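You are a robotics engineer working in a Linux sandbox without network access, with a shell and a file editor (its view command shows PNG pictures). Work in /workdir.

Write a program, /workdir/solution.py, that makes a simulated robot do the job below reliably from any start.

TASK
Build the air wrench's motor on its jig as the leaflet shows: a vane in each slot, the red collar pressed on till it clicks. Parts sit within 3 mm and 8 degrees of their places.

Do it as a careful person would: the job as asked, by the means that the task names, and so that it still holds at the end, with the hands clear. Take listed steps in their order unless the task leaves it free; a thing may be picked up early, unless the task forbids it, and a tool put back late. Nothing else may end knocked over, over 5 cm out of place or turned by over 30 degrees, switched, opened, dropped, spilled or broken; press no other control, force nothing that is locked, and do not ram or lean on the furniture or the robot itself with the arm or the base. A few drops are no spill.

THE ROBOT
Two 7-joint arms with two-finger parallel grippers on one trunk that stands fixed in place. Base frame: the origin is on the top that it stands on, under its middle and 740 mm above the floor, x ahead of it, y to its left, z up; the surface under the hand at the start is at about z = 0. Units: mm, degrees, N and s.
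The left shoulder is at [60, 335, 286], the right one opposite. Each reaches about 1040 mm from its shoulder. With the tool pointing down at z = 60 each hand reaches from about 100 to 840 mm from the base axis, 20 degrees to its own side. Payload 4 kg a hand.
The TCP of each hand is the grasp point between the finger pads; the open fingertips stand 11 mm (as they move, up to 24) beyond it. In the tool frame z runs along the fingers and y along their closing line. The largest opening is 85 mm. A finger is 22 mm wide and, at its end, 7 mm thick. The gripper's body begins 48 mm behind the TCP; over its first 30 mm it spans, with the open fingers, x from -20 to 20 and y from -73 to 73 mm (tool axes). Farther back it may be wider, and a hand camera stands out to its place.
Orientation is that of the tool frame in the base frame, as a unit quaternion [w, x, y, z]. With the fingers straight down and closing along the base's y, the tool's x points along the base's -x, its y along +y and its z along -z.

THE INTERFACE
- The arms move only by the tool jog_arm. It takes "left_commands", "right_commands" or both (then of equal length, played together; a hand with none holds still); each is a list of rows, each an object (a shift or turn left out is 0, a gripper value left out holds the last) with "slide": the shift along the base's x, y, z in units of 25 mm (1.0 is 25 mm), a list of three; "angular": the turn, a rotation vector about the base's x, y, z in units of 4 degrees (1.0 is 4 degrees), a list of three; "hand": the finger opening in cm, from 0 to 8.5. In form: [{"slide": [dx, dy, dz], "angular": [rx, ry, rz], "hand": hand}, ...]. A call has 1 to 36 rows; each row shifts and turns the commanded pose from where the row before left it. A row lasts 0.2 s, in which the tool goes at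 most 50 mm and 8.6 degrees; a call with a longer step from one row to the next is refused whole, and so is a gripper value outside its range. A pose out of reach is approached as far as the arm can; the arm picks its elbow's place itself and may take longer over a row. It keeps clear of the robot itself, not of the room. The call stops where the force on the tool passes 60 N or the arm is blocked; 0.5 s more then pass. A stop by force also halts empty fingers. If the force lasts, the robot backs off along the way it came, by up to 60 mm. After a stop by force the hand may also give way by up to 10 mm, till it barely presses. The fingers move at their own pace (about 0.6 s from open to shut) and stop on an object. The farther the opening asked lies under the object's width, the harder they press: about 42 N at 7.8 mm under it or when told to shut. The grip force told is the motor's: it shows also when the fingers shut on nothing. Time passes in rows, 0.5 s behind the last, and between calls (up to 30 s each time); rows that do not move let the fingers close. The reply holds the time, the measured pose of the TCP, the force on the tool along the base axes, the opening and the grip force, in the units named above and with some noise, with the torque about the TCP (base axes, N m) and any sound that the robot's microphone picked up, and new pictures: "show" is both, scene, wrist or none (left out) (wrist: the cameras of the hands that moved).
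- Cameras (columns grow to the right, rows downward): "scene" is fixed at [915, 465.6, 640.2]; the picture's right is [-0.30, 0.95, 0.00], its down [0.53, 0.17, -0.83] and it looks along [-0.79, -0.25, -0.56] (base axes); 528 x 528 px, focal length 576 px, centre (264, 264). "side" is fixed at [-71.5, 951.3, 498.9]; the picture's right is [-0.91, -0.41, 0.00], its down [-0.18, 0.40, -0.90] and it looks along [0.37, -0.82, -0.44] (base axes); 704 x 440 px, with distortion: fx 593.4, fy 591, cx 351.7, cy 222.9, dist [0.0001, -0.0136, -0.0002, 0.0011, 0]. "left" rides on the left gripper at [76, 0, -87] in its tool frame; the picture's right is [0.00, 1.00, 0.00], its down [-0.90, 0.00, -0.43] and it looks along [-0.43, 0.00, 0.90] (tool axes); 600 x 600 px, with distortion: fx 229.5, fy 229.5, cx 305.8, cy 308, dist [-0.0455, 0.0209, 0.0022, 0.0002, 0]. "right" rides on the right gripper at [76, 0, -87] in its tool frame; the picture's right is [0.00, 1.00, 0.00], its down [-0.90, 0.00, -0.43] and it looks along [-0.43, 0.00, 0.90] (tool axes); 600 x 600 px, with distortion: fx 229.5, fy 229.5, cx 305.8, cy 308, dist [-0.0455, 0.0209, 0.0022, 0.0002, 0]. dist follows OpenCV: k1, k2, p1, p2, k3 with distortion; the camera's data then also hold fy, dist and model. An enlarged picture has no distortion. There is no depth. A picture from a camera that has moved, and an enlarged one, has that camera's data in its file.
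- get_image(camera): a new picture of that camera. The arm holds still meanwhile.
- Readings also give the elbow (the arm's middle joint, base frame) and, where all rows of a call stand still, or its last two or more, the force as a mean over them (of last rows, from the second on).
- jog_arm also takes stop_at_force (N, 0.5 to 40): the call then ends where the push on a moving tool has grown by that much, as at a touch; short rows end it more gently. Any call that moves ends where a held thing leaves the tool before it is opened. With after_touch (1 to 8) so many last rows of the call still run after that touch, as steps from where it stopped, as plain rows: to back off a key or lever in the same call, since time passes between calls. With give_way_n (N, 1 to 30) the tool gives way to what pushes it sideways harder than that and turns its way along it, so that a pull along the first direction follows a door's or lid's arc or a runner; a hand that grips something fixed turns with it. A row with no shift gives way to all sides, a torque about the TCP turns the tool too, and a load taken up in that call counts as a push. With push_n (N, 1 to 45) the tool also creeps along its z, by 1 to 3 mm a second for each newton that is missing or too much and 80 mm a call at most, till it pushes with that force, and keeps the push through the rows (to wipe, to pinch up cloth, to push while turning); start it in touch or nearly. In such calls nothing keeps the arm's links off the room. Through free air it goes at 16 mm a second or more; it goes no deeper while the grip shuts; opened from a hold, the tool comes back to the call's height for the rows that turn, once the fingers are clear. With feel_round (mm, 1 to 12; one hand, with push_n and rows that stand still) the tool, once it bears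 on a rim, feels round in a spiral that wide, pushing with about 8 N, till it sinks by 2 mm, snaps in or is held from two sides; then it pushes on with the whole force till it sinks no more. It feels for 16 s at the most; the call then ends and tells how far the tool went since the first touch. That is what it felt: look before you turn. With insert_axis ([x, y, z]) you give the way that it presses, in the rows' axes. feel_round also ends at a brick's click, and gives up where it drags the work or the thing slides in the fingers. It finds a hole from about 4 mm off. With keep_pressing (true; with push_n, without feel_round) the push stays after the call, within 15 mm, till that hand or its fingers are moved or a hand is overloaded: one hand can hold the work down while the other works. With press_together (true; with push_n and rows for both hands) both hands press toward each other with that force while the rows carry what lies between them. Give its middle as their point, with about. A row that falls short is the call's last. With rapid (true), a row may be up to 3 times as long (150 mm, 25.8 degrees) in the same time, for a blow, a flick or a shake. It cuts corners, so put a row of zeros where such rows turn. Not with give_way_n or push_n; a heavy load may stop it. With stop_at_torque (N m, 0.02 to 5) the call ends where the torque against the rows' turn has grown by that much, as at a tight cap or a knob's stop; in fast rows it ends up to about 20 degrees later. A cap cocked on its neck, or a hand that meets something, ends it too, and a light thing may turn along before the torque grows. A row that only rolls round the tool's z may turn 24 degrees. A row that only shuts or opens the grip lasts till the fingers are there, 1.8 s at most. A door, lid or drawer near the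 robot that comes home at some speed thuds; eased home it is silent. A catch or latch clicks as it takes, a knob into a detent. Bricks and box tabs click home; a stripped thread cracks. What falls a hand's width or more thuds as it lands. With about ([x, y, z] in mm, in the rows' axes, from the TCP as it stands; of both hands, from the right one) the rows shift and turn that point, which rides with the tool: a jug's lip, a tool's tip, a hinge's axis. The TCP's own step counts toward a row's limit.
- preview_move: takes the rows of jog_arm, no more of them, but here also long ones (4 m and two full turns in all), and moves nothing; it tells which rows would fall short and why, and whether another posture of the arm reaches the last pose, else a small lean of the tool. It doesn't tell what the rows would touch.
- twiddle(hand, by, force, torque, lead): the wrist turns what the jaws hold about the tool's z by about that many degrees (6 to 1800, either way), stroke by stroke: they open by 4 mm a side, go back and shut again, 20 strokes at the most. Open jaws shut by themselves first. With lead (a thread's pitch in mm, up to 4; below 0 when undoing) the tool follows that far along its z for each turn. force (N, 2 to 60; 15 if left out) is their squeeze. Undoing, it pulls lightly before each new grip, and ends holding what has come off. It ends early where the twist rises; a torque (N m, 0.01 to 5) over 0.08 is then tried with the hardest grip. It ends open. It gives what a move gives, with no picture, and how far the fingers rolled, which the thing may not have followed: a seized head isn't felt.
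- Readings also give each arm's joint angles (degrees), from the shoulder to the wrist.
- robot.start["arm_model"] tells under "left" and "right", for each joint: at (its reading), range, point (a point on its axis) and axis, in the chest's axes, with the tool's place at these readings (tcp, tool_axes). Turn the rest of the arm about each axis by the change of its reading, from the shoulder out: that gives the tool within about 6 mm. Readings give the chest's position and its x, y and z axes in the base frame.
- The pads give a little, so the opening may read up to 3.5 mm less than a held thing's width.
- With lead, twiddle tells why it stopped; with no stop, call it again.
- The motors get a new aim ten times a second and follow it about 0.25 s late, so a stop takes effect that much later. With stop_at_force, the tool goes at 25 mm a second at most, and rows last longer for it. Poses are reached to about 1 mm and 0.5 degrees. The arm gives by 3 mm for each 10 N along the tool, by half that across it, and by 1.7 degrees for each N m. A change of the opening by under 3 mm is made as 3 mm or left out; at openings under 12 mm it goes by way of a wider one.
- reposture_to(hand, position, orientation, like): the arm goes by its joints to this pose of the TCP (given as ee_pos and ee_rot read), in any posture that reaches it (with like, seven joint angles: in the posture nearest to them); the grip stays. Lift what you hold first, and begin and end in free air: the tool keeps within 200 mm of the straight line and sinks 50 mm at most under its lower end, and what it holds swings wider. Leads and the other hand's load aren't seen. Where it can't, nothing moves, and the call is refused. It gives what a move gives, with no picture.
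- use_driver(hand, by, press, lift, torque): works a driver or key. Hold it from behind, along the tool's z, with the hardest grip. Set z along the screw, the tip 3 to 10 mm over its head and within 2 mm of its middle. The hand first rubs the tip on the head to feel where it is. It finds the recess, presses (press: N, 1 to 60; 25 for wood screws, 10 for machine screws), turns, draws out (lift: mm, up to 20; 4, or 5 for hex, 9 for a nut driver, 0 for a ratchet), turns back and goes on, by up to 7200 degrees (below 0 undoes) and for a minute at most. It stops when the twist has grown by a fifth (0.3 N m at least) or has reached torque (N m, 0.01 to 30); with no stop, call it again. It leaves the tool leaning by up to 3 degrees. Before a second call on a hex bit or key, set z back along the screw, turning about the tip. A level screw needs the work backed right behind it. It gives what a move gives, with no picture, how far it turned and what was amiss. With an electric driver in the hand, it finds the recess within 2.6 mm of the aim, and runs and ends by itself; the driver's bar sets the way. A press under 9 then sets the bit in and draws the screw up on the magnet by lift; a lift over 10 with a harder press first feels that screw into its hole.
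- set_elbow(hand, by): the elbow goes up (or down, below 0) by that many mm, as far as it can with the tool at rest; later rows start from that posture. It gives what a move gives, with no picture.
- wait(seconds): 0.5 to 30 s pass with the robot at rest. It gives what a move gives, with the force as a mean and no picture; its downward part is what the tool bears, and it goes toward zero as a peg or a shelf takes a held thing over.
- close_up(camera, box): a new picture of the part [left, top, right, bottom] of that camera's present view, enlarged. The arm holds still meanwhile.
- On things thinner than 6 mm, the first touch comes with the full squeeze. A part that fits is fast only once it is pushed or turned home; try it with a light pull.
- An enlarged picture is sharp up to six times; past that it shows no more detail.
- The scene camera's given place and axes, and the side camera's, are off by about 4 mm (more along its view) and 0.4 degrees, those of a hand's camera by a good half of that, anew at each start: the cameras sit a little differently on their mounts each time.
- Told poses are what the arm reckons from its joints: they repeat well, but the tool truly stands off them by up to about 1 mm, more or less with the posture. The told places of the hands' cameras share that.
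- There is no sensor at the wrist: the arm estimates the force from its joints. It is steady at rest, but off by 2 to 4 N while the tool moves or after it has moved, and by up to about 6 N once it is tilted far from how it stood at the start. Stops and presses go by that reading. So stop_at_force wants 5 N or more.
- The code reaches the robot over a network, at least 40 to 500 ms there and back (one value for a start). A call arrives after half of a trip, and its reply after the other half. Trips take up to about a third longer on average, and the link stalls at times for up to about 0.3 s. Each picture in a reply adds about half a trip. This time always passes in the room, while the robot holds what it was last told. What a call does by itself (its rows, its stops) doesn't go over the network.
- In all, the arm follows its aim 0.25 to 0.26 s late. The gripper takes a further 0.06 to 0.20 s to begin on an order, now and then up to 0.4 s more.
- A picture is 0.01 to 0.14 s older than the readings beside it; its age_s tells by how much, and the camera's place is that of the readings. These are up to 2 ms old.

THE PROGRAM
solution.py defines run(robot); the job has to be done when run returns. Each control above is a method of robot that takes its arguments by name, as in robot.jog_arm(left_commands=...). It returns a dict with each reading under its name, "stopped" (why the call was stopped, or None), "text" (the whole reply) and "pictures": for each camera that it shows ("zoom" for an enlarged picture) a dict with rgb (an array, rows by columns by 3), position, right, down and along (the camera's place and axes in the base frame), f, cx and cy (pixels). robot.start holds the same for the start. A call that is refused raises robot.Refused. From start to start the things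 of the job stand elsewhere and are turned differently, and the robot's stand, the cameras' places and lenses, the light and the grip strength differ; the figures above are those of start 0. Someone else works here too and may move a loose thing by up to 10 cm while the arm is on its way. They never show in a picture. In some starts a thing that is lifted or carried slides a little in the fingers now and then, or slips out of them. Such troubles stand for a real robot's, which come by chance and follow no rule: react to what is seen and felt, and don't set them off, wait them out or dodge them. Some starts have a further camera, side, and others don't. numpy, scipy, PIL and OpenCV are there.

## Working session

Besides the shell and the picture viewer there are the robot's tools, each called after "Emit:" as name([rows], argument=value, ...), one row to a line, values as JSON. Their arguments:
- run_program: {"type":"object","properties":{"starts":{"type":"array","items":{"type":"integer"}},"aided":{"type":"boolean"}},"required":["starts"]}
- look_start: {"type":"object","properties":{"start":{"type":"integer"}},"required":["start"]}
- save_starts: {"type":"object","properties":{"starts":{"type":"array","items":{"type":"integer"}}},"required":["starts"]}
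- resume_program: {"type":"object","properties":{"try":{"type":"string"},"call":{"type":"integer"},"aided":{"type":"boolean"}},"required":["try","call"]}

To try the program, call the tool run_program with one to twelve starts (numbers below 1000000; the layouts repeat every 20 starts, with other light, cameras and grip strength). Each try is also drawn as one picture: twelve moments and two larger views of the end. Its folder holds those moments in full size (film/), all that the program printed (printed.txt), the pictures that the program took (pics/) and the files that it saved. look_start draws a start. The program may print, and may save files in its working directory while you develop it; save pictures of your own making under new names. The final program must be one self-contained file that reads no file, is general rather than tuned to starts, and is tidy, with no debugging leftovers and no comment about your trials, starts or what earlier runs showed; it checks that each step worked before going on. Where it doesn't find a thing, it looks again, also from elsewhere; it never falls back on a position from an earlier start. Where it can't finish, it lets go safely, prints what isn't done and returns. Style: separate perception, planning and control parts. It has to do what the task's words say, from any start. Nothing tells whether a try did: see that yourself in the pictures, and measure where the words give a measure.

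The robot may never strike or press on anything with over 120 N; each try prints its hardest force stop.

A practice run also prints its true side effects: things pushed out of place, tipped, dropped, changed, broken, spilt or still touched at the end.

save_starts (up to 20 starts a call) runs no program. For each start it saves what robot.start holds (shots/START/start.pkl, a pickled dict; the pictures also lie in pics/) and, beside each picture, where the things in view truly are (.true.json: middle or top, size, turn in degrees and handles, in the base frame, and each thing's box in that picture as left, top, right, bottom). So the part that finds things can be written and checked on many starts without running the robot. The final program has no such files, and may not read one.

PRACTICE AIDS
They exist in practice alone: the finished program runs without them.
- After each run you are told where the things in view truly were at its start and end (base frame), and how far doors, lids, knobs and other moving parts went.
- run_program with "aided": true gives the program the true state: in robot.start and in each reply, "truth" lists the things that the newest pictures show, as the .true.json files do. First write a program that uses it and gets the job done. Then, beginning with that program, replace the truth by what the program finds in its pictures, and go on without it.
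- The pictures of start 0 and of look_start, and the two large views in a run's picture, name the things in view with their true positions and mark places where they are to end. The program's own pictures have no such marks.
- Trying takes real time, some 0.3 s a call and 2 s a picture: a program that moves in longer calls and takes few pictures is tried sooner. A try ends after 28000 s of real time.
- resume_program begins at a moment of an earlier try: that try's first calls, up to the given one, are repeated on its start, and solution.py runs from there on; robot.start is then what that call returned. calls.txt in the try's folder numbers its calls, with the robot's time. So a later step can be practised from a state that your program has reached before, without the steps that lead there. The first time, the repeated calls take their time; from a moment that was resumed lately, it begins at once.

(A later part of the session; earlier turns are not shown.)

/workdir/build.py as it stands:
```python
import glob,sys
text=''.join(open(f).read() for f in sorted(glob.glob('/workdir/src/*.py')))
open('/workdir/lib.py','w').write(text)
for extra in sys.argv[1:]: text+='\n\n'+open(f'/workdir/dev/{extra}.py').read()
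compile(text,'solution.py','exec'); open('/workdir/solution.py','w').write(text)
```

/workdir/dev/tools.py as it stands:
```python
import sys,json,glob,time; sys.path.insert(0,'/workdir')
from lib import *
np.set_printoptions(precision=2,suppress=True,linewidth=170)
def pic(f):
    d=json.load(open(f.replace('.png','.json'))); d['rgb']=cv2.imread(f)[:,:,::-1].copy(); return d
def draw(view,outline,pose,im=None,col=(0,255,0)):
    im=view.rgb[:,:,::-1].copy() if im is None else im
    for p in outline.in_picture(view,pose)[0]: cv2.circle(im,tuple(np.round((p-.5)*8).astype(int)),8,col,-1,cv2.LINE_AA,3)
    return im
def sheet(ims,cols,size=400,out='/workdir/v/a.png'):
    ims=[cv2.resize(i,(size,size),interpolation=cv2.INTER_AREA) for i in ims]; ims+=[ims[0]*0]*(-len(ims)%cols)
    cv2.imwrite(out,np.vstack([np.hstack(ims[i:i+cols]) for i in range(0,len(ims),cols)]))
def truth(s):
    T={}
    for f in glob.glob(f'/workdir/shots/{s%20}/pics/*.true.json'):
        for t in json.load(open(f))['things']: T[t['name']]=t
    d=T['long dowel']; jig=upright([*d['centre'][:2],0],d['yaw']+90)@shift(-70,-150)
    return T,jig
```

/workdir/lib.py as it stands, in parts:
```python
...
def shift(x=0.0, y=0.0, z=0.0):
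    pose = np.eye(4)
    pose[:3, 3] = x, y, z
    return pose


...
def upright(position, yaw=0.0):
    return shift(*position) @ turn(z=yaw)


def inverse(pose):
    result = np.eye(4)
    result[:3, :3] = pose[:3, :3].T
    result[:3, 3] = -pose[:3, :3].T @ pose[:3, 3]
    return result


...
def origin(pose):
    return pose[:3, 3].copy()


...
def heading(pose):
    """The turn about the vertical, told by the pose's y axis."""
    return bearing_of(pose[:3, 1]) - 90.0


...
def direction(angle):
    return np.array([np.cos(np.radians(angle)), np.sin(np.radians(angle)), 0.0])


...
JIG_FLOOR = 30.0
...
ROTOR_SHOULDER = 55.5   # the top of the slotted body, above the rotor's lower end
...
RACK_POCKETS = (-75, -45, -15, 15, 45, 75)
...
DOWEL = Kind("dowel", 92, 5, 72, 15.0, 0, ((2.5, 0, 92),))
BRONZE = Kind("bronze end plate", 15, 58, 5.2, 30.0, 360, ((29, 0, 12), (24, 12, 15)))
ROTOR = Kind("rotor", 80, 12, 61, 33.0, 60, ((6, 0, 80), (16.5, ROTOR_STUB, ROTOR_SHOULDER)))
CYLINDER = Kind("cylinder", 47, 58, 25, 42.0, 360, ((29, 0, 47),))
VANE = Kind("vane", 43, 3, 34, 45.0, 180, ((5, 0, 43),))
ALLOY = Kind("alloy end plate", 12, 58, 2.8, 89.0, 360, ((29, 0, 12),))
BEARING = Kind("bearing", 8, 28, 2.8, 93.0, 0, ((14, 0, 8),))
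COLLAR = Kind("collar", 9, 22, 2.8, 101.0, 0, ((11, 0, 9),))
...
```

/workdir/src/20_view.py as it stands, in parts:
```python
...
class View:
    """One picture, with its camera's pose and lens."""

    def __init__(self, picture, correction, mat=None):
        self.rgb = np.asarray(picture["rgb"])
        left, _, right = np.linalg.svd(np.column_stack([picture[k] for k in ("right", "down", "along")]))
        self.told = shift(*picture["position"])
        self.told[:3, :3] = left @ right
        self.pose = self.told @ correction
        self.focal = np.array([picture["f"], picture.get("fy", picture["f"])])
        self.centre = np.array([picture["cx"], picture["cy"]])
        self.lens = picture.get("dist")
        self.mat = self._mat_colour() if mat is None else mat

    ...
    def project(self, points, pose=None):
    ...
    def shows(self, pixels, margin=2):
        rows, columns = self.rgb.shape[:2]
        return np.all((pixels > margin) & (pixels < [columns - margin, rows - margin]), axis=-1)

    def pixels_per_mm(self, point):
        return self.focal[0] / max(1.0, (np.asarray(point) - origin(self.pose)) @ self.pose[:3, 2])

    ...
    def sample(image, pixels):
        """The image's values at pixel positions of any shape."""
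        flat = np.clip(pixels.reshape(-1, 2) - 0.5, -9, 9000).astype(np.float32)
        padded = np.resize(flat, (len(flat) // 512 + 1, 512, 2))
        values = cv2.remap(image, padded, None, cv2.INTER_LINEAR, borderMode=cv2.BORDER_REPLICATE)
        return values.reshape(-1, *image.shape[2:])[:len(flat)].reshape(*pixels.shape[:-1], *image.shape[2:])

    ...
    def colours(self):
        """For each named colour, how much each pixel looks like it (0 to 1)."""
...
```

View /workdir/v/a.png

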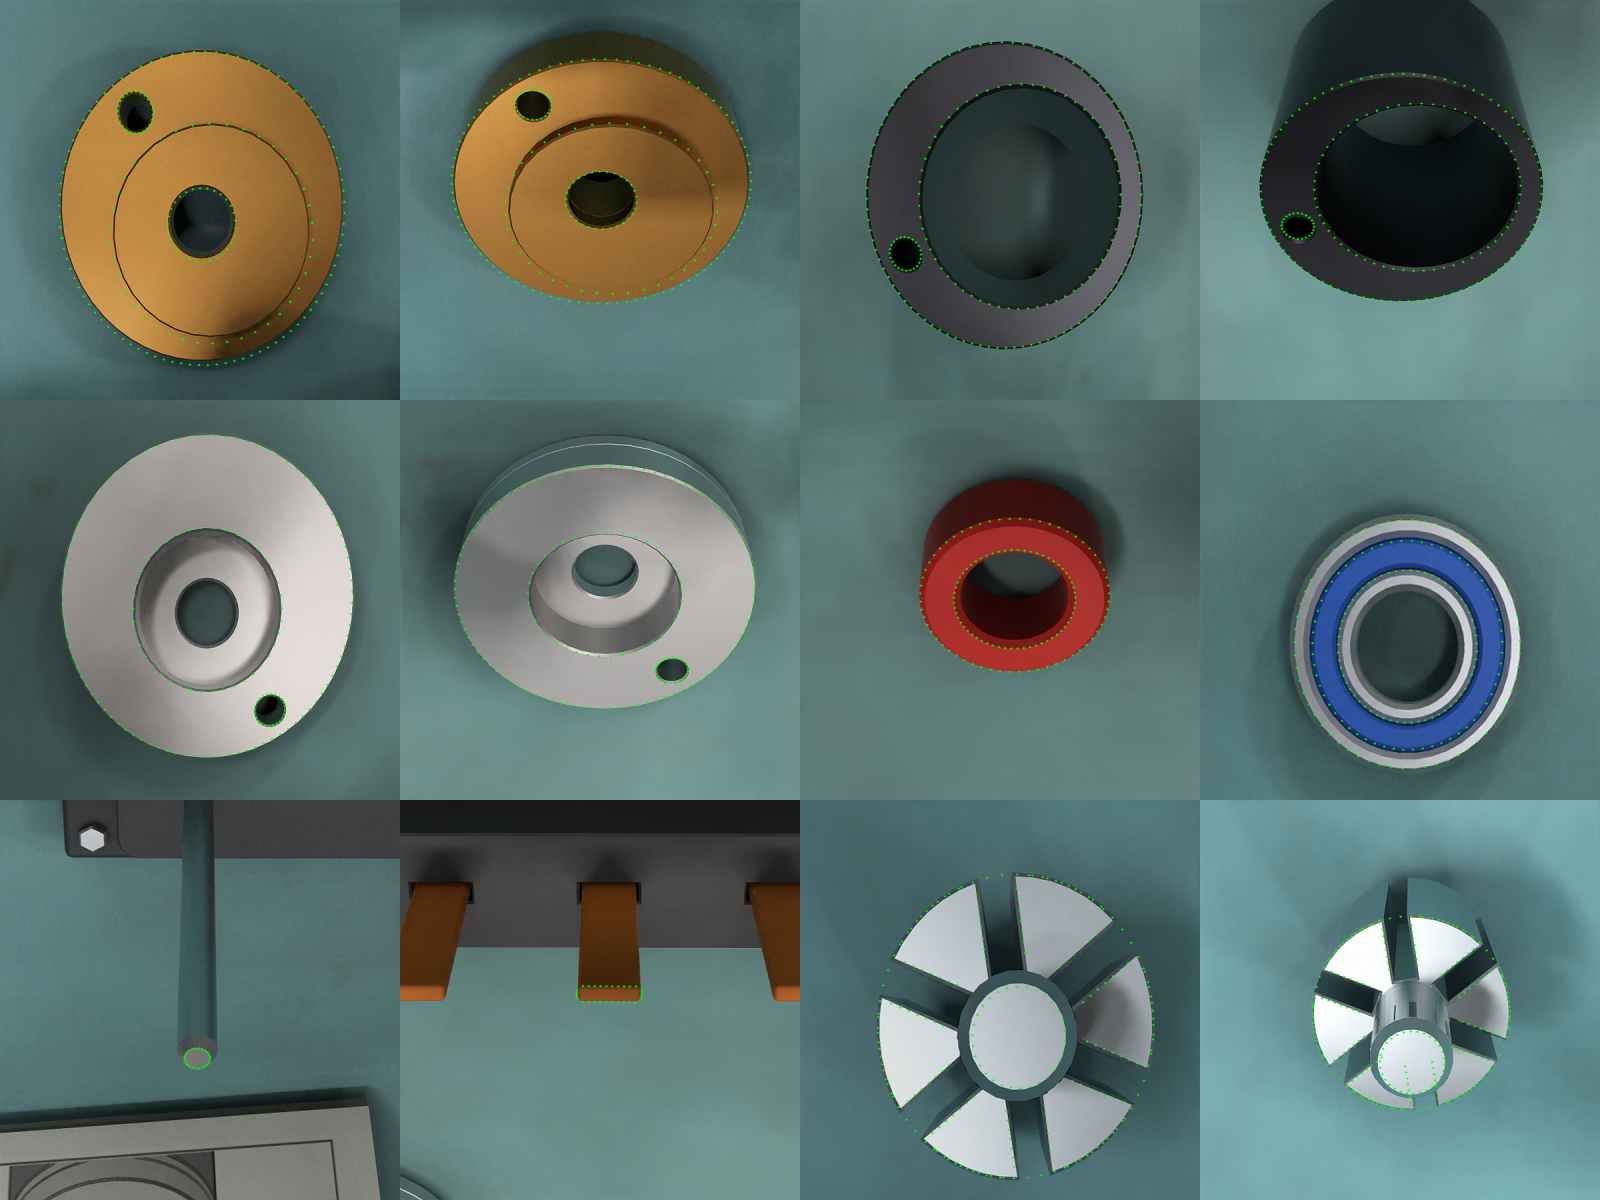

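```bash
cd /workdir
python3 - <<'E'
s=open('/workdir/src/20_view.py').read()
s=s.replace('''    def __init__(self, picture, correction, mat=None):
        self.rgb = np.asarray(picture["rgb"])
''','''    def __init__(self, picture, correction, mat=None):
        self.rgb = np.asarray(picture["rgb"])
        self.open = np.ones(self.rgb.shape[:2], np.float32)    # 0 where the hand hides the room
''')
s=s.replace('''    def pixels_per_mm(self, point):''','''    def hide(self, solids):
        """Marks as hidden what lies behind these convex solids, each given by points."""
        for points in solids:
            points = points[(points - origin(self.pose)) @ self.pose[:3, 2] > 10]
            if len(points) > 2:
                corners = np.clip(self.project(points), -3000, 3000).astype(np.int32)
                cv2.fillConvexPoly(self.open, cv2.convexHull(corners), 0.0)

    def pixels_per_mm(self, point):''')
open('/workdir/src/20_view.py','w').write(s)
E
cat > src/21_patterns.py <<'E'


# ======================================================================================
# Perception: rough places, from colours
# ======================================================================================

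@dataclass
class Patch:
    """Level spots of a thing that show one colour ("-name": any other), and how much that counts."""
    colour: str
    z: float
    spots: np.ndarray
    weight: float = 1.0


def band(inner, outer, x=0.0, y=0.0):
    angles = np.radians(np.arange(0, 360, 5))
    rings = [np.stack([x + r * np.cos(angles), y + r * np.sin(angles)], axis=1) for r in np.linspace(inner, outer, 4)]
    return np.vstack(rings)


def block(half_x, half_y, x=0.0, y=0.0):
    xs, ys = (np.linspace(-half, half, int(np.clip(half, 3, 40))) for half in (half_x, half_y))
    return np.array([(x + i, y + j) for i in xs for j in ys])


def border(half_x, half_y, half_width=2.0):
    sides = np.vstack([block(half_width, half_y, x=half_x), block(half_x, half_width, y=half_y)])
    return np.vstack([sides, -sides])


def corners(x, y, radius):
    return np.vstack([band(0, radius, i * x, j * y) for i in (-1, 1) for j in (-1, 1)])


LEAFLET_WIDTH, LEAFLET_HEIGHT, LEAFLET_DEPTH = 420.0, 265.0, 193.0

# The leaflet's origin is the middle of its foot, and it leans back along its x.
PATTERNS = {
    "jig": [Patch("slate", JIG_FLOOR, band(3, 33)), Patch("grey", 10, block(36, 46)),
            Patch("mat", 0, border(48, 58), 0.7)],
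    "rack": [Patch("-mat", 8, block(18, 100), 2), Patch("dark", 8, border(16, 98)), Patch("mat", 0, border(29, 112)),
             Patch("orange", 45, np.vstack([block(1, 3, y=y) for y in RACK_POCKETS]), 0.4)],
    "stand": [Patch("dark", 8, block(21, 56), 2), Patch("mat", 0, block(2, 55, x=33)), Patch("mat", 0, block(2, 55, x=-33)),
              Patch("mat", 0, block(22, 2, y=68), 0.5), Patch("mat", 0, block(22, 2, y=-68), 0.5),
              Patch("-orange", 40, block(15, 60), 4)],
    "leaflet": [Patch("paper", 8, block(3, 205, x=6)), Patch("mat", 0, block(3, 205, x=-7)),
                Patch("mat", 0, np.vstack([block(6, 12, x=4, y=y) for y in (-228, 228)]), 0.5)],
    DOWEL: [Patch("grey", 92, band(0, 1.2)), Patch("-bright", 92, band(1.9, 2.4), 0.5), Patch("-bright", 92, band(3, 5))],
    BRONZE: [Patch("orange", 13, band(10, 26)), Patch("-orange", 13, band(35, 40), 0.5), Patch("mat", 0, band(33, 38), 0.3)],
    ROTOR: [Patch("grey", ROTOR_SHOULDER, band(8, 15)), Patch("bright", ROTOR_SHOULDER, band(8, 15), 0.3),
            Patch("grey", 80, band(0, 3.5), 0.5), Patch("-grey", ROTOR_SHOULDER, band(20, 26), 1.5),
            Patch("mat", 0, band(22, 28), 0.3)],
    CYLINDER: [Patch("dark", 47, band(24, 27), 2), Patch("-dark", 47, band(32, 37)), Patch("-grey", 0, band(0, 14), 0.5),
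               Patch("mat", 0, band(33, 38), 0.5)],
    VANE: [Patch("orange", 43, block(4.2, 0.9)), Patch("-orange", 43, border(6.2, 2.7, 0.4), 0.7)],
    ALLOY: [Patch("bright", 12, band(18, 26)), Patch("grey", 12, band(18, 26)), Patch("-bright", 12, band(33, 38), 2),
            Patch("mat", 0, band(33, 38), 0.5)],
    BEARING: [Patch("blue", 8, band(8.7, 10.7), 0.5), Patch("-blue", 8, band(0, 4), 0.5), Patch("mat", 0, band(18, 23), 0.7)],
    COLLAR: [Patch("red", 9, band(7.5, 10)), Patch("-red", 9, band(17, 22)), Patch("mat", 0, band(16, 21), 0.7)],
}


class Map:
    """Pictures redrawn as a plan of part of the bench, in which patterns are looked for."""

    def __init__(self, views, middle, half, cell=2.0, unseen=0.0):
        self.views, self.cell, self.unseen = views, cell, unseen
        ticks = [middle[k] + np.arange(-half[k], half[k] + cell / 2, cell) for k in (0, 1)]
        self.grid = np.stack(np.meshgrid(*ticks), axis=-1)
        self._levels, self._layers = {}, {}

    def _level(self, z):
        """For each view: where it shows the cells at this height, and how well."""
        if z not in self._levels:
            points = np.dstack([self.grid, np.full(self.grid.shape[:2], z)])
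            self._levels[z] = []
            for view in self.views:
                pixels = view.project(points)
                rays = points - origin(view.pose)
                steepness = -rays[..., 2] / np.linalg.norm(rays, axis=-1)
                visible = view.shows(pixels) & (rays @ view.pose[:3, 2] > 0) & (steepness > 0.45)
                self._levels[z].append((pixels, visible * View.sample(view.open, pixels) * steepness ** 4))
        return self._levels[z]

    def layer(self, colour, z):
        if (colour, z) not in self._layers:
            total, weight = 1e-3 * self.unseen, 1e-3
            for view, (pixels, quality) in zip(self.views, self._level(z)):
                value = View.sample(view.colours[colour.lstrip("-")], pixels)
                total = total + quality * (1 - value if colour[0] == "-" else value)
                weight = weight + quality
            self._layers[colour, z] = (total / weight).astype(np.float32)
        return self._layers[colour, z]

    def _mean(self, patch, yaw, base):
        cos, sin, _ = direction(yaw)
        cells = np.round(patch.spots @ [[cos, sin], [-sin, cos]] / self.cell).astype(int)
        reach = abs(cells).max()
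        kernel = np.zeros((2 * reach + 1, 2 * reach + 1), np.float32)
        np.add.at(kernel, (cells[:, 1] + reach, cells[:, 0] + reach), 1.0 / len(cells))
        return cv2.filter2D(self.layer(patch.colour, base + patch.z), -1, kernel, borderType=cv2.BORDER_CONSTANT)

    def find(self, pattern, yaws=(0,), base=0.0, allowed=None, count=1, spacing=25.0):
        """The best places for a pattern that stands at height base, as (score, pose), best first."""
        best, best_yaw = np.zeros(self.grid.shape[:2]), np.zeros(self.grid.shape[:2])
        for yaw in yaws:
            score = np.prod([np.clip(self._mean(patch, yaw, base), 0, 1) ** patch.weight for patch in pattern], axis=0)
            best_yaw[score > best] = yaw
            best = np.maximum(best, score)
        if allowed is not None:
            best = best * allowed(self.grid)
        best = cv2.GaussianBlur(best, (0, 0), 0.8)
        places = []
        for _ in range(count):
            at = np.unravel_index(best.argmax(), best.shape)
            places.append((float(best[at]), upright([*self.grid[at], base], best_yaw[at])))
            best = best * (np.linalg.norm(self.grid - self.grid[at], axis=-1) > spacing)
        return places
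E
python3 build.py; cat > /tmp/t2.py <<'E'
import sys; sys.path.insert(0,'/workdir/dev')
from tools import *
from collections import defaultdict
N={BRONZE:'bronze end plate',ROTOR:'slotted rotor',CYLINDER:'motor cylinder',ALLOY:'alloy end plate',BEARING:'rotor bearing',COLLAR:'snap collar'}
R=defaultdict(list); t0=time.time()
for s in range(20):
    T,jig=truth(s); V=[]
    for cam in('left','right'):
        v=View(pic(f'shots/{s}/pics/000_{cam}.png'),np.eye(4)); v.open[340:]=0; V.append(v)
        M=Map([v],(270,v.pose[1,3]),(330,460))
        for k in list(N)+['jig','rack','stand']:
            p=T[N[k]]['centre'] if k in N else origin(jig@{'jig':shift(),'rack':shift(-45,-195),'stand':shift(70,180)}[k])
            yaws=(0,) if k in N else range(0,180,5)
            res=M.find(PATTERNS[k],yaws,count=3,spacing=40)
            m={'jig':60,'rack':115,'stand':70}.get(k,40)
            uv=v.project(np.array([[p[0]+i*40,p[1]+j*m,0] for i in(-1,1) for j in(-1,1)])); vis=v.shows(uv).all() and uv[:,1].max()<340 and np.hypot(*(np.array(p[:2])-v.pose[:2,3]))<1.2*v.pose[2,3]
            d=[np.hypot(*(origin(P)-p)[:2]) for _,P in res]
            true=[(sc,dd) for (sc,_),dd in zip(res,d) if dd<15]; false=[sc for (sc,_),dd in zip(res,d) if dd>=m*.9]
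            R[k].append((s,cam,vis,true[0] if true else (0,0),max(false+[0])))
    L=T['leaflet']; P=upright([*L['centre'][:2],0],L['yaw']+90)@shift(-96.5)
    sc,Q=Map(V,origin(jig)+[100,0,0],(420,560),4,.5).find(PATTERNS['leaflet'],heading(jig)+np.arange(-20,21,2))[0]
    print(s,round(sc,2),origin(inverse(P)@Q)[:2].round(),round(heading(Q)-heading(P)),end=' | ')
print(time.time()-t0)
for k,v in R.items():
    vis=[x for x in v if x[2]]
    print(getattr(k,'name',k),len(vis),'true',np.sort([x[3][0] for x in vis])[[0,1,2,len(vis)//2]],'err',np.sort([x[3][1] for x in vis])[[len(vis)//2,-2,-1]],'false',np.sort([x[4] for x in v])[[20,-3,-2,-1]],[(x[0],x[1]) for x in vis if x[3][0]<x[4]])
E
python3 /tmp/t2.py
```

```text
0 0.82 [1. 5.] -2 | 1 0.83 [ 0. -3.] 0 | 2 0.57 [-2. -2.] 2 | 3 0.76 [-4.  4.] 0 | 4 0.75 [-0.  4.] -1 | 5 0.85 [-2.  0.] 0 | 6 0.74 [-0.  1.] 0 | 7 0.87 [2. 0.] -1 | 8 0.79 [-3.  1.] 0 | 9 0.7 [-1.  5.] 1 | 10 0.85 [1. 4.] -1 | 11 0.88 [-2.  2.] 0 | 12 0.73 [-0.  4.] -1 | 13 0.89 [0. 3.] -1 | 14 0.79 [2. 6.] -2 | 15 0.72 [-5.  8.] 0 | 16 0.72 [0. 6.] 0 | 17 0.81 [-6.  0.] 0 | 18 0.86 [-2. -4.] 0 | 19 0.75 [1. 0.] -2 | 151.5062472820282
bronze end plate 16 true [0.81 0.83 0.85 0.88] err [3.61 5.19 5.38] false [0.15 0.19 0.19 0.2 ] []
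rotor 22 true [0.   0.   0.   0.56] err [3.2  6.12 7.5 ] false [0.29 0.34 0.35 0.36] [(10, 'right'), (18, 'left'), (18, 'right')]
cylinder 18 true [0.   0.   0.1  0.48] err [ 3.83 11.94 14.87] false [0.24 0.34 0.35 0.36] [(0, 'right'), (10, 'right'), (11, 'left')]
alloy end plate 20 true [0.75 0.8  0.81 0.87] err [3.55 5.   5.1 ] false [0.23 0.28 0.29 0.29] []
bearing 19 true [0.6  0.64 0.71 0.76] err [3.07 6.04 6.46] false [0.03 0.1  0.14 0.15] []
collar 24 true [0.39 0.62 0.63 0.74] err [2.88 6.28 7.83] false [0.   0.05 0.06 0.3 ] []
jig 26 true [0.63 0.63 0.64 0.78] err [4.31 6.18 6.44] false [0.   0.32 0.34 0.39] []
rack 15 true [0.45 0.62 0.64 0.68] err [2.6  6.26 6.9 ] false [0.01 0.14 0.17 0.19] []
stand 23 true [0.   0.24 0.31 0.89] err [ 7.37 13.14 14.58] false [0.16 0.52 0.57 0.57] [(1, 'right'), (7, 'right'), (10, 'right')]
```

```bash
cd /workdir && cat build.py && cat src/10_head.py && cat src/20_view.py
```

```text
import glob,sys
text=''.join(open(f).read() for f in sorted(glob.glob('/workdir/src/*.py')))
open('/workdir/lib.py','w').write(text)
for extra in sys.argv[1:]: text+='\n\n'+open(f'/workdir/dev/{extra}.py').read()
compile(text,'solution.py','exec'); open('/workdir/solution.py','w').write(text)
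"""Builds the air wrench's motor on its jig, in the order of the leaflet.

The file has four parts: geometry (what the things are like), perception (where they
are), planning (how to take and carry them) and control (the moves and the job itself).
Units are mm, degrees and N. A pose is a 4 x 4 matrix.
"""
from dataclasses import dataclass, field
from functools import cached_property

import cv2
import numpy as np
from scipy.optimize import least_squares
from scipy.spatial.transform import Rotation


# ======================================================================================
# Geometry
# ======================================================================================

def shift(x=0.0, y=0.0, z=0.0):
    pose = np.eye(4)
    pose[:3, 3] = x, y, z
    return pose


def screw(motion):
    """The pose for a shift and a rotation vector, six numbers in all."""
    pose = shift(*motion[:3])
    pose[:3, :3] = cv2.Rodrigues(np.radians(np.asarray(motion[3:], float)))[0]
    return pose


def turn(x=0.0, y=0.0, z=0.0):
    return screw([0, 0, 0, x, y, z])


def upright(position, yaw=0.0):
    return shift(*position) @ turn(z=yaw)


def inverse(pose):
    result = np.eye(4)
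    result[:3, :3] = pose[:3, :3].T
    result[:3, 3] = -pose[:3, :3].T @ pose[:3, 3]
    return result


def moved(pose, points):
    return np.asarray(points, float) @ pose[:3, :3].T + pose[:3, 3]


def origin(pose):
    return pose[:3, 3].copy()


def rotation_vector(pose):
    return Rotation.from_matrix(pose[:3, :3]).as_rotvec(degrees=True)


def bearing_of(vector):
    return np.degrees(np.arctan2(vector[1], vector[0]))


def heading(pose):
    """The turn about the vertical, told by the pose's y axis."""
    return bearing_of(pose[:3, 1]) - 90.0


def tilt_of(pose):
    return np.degrees(np.arccos(np.clip(pose[2, 2], -1, 1)))


def direction(angle):
    return np.array([np.cos(np.radians(angle)), np.sin(np.radians(angle)), 0.0])


def wrapped(angle, period=360.0):
    return (angle + period / 2) % period - period / 2


def length(vector):
    return float(np.linalg.norm(vector))


def apart(first, second):
    """The distance between two poses' origins."""
    return length(first[:3, 3] - second[:3, 3])


def angle_between(first, second):
    return length(rotation_vector(first @ inverse(second)))


# A part's origin is the middle of its underside, z is its axis and x points to its dowel
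# hole, along a slot (rotor) or along its width (vane). The jig's origin is on the bench.
JIG_FLOOR = 30.0
JIG_RIM = 33.6
PIN_OFFSET = 23.0       # from the motor's axis to the dowel
BORE_OFFSET = -3.5      # from the motor's axis to that of the cylinder's bore
ROTOR_SHOULDER = 55.5   # the top of the slotted body, above the rotor's lower end
ROTOR_STUB = 12.0
VANE_RADIUS = 11.6      # from the motor's axis to a vane's middle
SLOT_ANGLES = (30, -30, 90, -90, 150, -150)
POCKET_FLOOR = 8.0      # where the vanes stand in their rack and the dowel in its stand
RACK_TOP = 22.0
RACK_POCKETS = (-75, -45, -15, 15, 45, 75)
STAND_TOP = 25.0
STAND_POCKET = -30.0


@dataclass(frozen=True)
class Kind:
    name: str
    height: float
    width: float     # between the fingers
    tips: float      # height of the fingertips on the part when it is held
    seat: float      # height of its underside in the built motor
    period: float    # the turn about its axis after which it looks the same; 0 if round
    bulk: tuple      # cylinders that contain it: radius, bottom, top


DOWEL = Kind("dowel", 92, 5, 72, 15.0, 0, ((2.5, 0, 92),))
BRONZE = Kind("bronze end plate", 15, 58, 5.2, 30.0, 360, ((29, 0, 12), (24, 12, 15)))
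ROTOR = Kind("rotor", 80, 12, 61, 33.0, 60, ((6, 0, 80), (16.5, ROTOR_STUB, ROTOR_SHOULDER)))
CYLINDER = Kind("cylinder", 47, 58, 25, 42.0, 360, ((29, 0, 47),))
VANE = Kind("vane", 43, 3, 34, 45.0, 180, ((5, 0, 43),))
ALLOY = Kind("alloy end plate", 12, 58, 2.8, 89.0, 360, ((29, 0, 12),))
BEARING = Kind("bearing", 8, 28, 2.8, 93.0, 0, ((14, 0, 8),))
COLLAR = Kind("collar", 9, 22, 2.8, 101.0, 0, ((11, 0, 9),))


# ======================================================================================
# Perception: pictures
# ======================================================================================

class View:
    """One picture, with its camera's pose and lens."""

    def __init__(self, picture, correction, mat=None):
        self.rgb = np.asarray(picture["rgb"])
        self.open = np.ones(self.rgb.shape[:2], np.float32)    # 0 where the hand hides the room
        left, _, right = np.linalg.svd(np.column_stack([picture[k] for k in ("right", "down", "along")]))
        self.told = shift(*picture["position"])
        self.told[:3, :3] = left @ right
        self.pose = self.told @ correction
        self.focal = np.array([picture["f"], picture.get("fy", picture["f"])])
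        self.centre = np.array([picture["cx"], picture["cy"]])
        self.lens = picture.get("dist")
        self.mat = self._mat_colour() if mat is None else mat

    def _mat_colour(self):
        """The colour of the bench's teal mat, against which all others are judged."""
        pixels = self.rgb[::3, ::3].reshape(-1, 3).astype(float)
        teal = (pixels[:, 1] > 1.15 * pixels[:, 0]) & (pixels[:, 1] > 60) & (pixels[:, 2] < 1.25 * pixels[:, 1])
        if teal.sum() < 50:
            return np.array([125.0, 175.0, 175.0])
        pixels = pixels[teal]
        return np.median(pixels[pixels[:, 1] >= np.percentile(pixels[:, 1], 30)], axis=0)

    def project(self, points, pose=None):
        pose = self.pose if pose is None else pose
        local = (np.asarray(points, float) - pose[:3, 3]) @ pose[:3, :3]
        flat = local[..., :2] / np.maximum(local[..., 2:], 1e-3)
        if self.lens is not None:
            k1, k2, p1, p2, k3 = self.lens
            x, y = np.clip(flat[..., 0], -3, 3), np.clip(flat[..., 1], -3, 3)
            r2 = x * x + y * y
            scale = 1 + r2 * (k1 + r2 * (k2 + r2 * k3))
            flat = np.stack([x * scale + 2 * p1 * x * y + p2 * (r2 + 2 * x * x),
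                             y * scale + 2 * p2 * x * y + p1 * (r2 + 2 * y * y)], axis=-1)
        return flat * self.focal + self.centre

    def shows(self, pixels, margin=2):
        rows, columns = self.rgb.shape[:2]
        return np.all((pixels > margin) & (pixels < [columns - margin, rows - margin]), axis=-1)

    def hide(self, solids):
        """Marks as hidden what lies behind these convex solids, each given by points."""
        for points in solids:
            points = points[(points - origin(self.pose)) @ self.pose[:3, 2] > 10]
            if len(points) > 2:
                corners = np.clip(self.project(points), -3000, 3000).astype(np.int32)
                cv2.fillConvexPoly(self.open, cv2.convexHull(corners), 0.0)

    def pixels_per_mm(self, point):
        return self.focal[0] / max(1.0, (np.asarray(point) - origin(self.pose)) @ self.pose[:3, 2])

    @staticmethod
    def sample(image, pixels):
        """The image's values at pixel positions of any shape."""
        flat = np.clip(pixels.reshape(-1, 2) - 0.5, -9, 9000).astype(np.float32)
        padded = np.resize(flat, (len(flat) // 512 + 1, 512, 2))
        values = cv2.remap(image, padded, None, cv2.INTER_LINEAR, borderMode=cv2.BORDER_REPLICATE)
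        return values.reshape(-1, *image.shape[2:])[:len(flat)].reshape(*pixels.shape[:-1], *image.shape[2:])

    @cached_property
    def tones(self):
        """The picture for finding edges: smoothed, with its dark range stretched."""
        return cv2.GaussianBlur(np.sqrt(self.rgb / self.mat).astype(np.float32), (0, 0), 0.8)

    @cached_property
    def colours(self):
        """For each named colour, how much each pixel looks like it (0 to 1)."""
        ratio = np.log(cv2.GaussianBlur(self.rgb.astype(np.float32), (0, 0), 0.6) / self.mat + 0.03)
        light = ratio[..., 1]
        red, blue = ratio[..., 0] - light, ratio[..., 2] - light

        def ramp(value, zero, one):
            return np.clip((value - zero) / (one - zero), 0, 1).astype(np.float32)

        grey = ramp(red, 0.09, 0.17) * ramp(red, 0.55, 0.42) * ramp(abs(blue - 0.03), 0.2, 0.12)
        return {
            "mat": ramp(abs(red), 0.15, 0.08) * ramp(abs(blue), 0.09, 0.04) * ramp(light, -1.0, -0.6),
            "grey": grey,
            "bright": grey * ramp(light, -0.15, 0.1),
            "slate": grey * ramp(light, -0.05, -0.2) * ramp(blue, 0.01, 0.04),
            "dark": ramp(light, -0.3, -0.5) * ramp(red, 0.55, 0.42) * np.maximum(grey, ramp(light, -0.7, -1.0)),
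            "paper": ramp(red, 0.12, 0.2) * ramp(red, 0.55, 0.45) * ramp(blue, 0.0, -0.025) * ramp(blue, -0.25, -0.15)
                     * ramp(light, -0.6, -0.3),
            "orange": ramp(red, 0.3, 0.5) * ramp(blue, -0.15, -0.35),
            "yellow": ramp(red, 0.25, 0.35) * ramp(red, 0.75, 0.6) * ramp(blue, -0.2, -0.5),
            "red": ramp(red, 0.55, 0.85) * ramp(blue, -0.28, -0.14),
            "blue": ramp(blue, 0.13, 0.3),
        }
```

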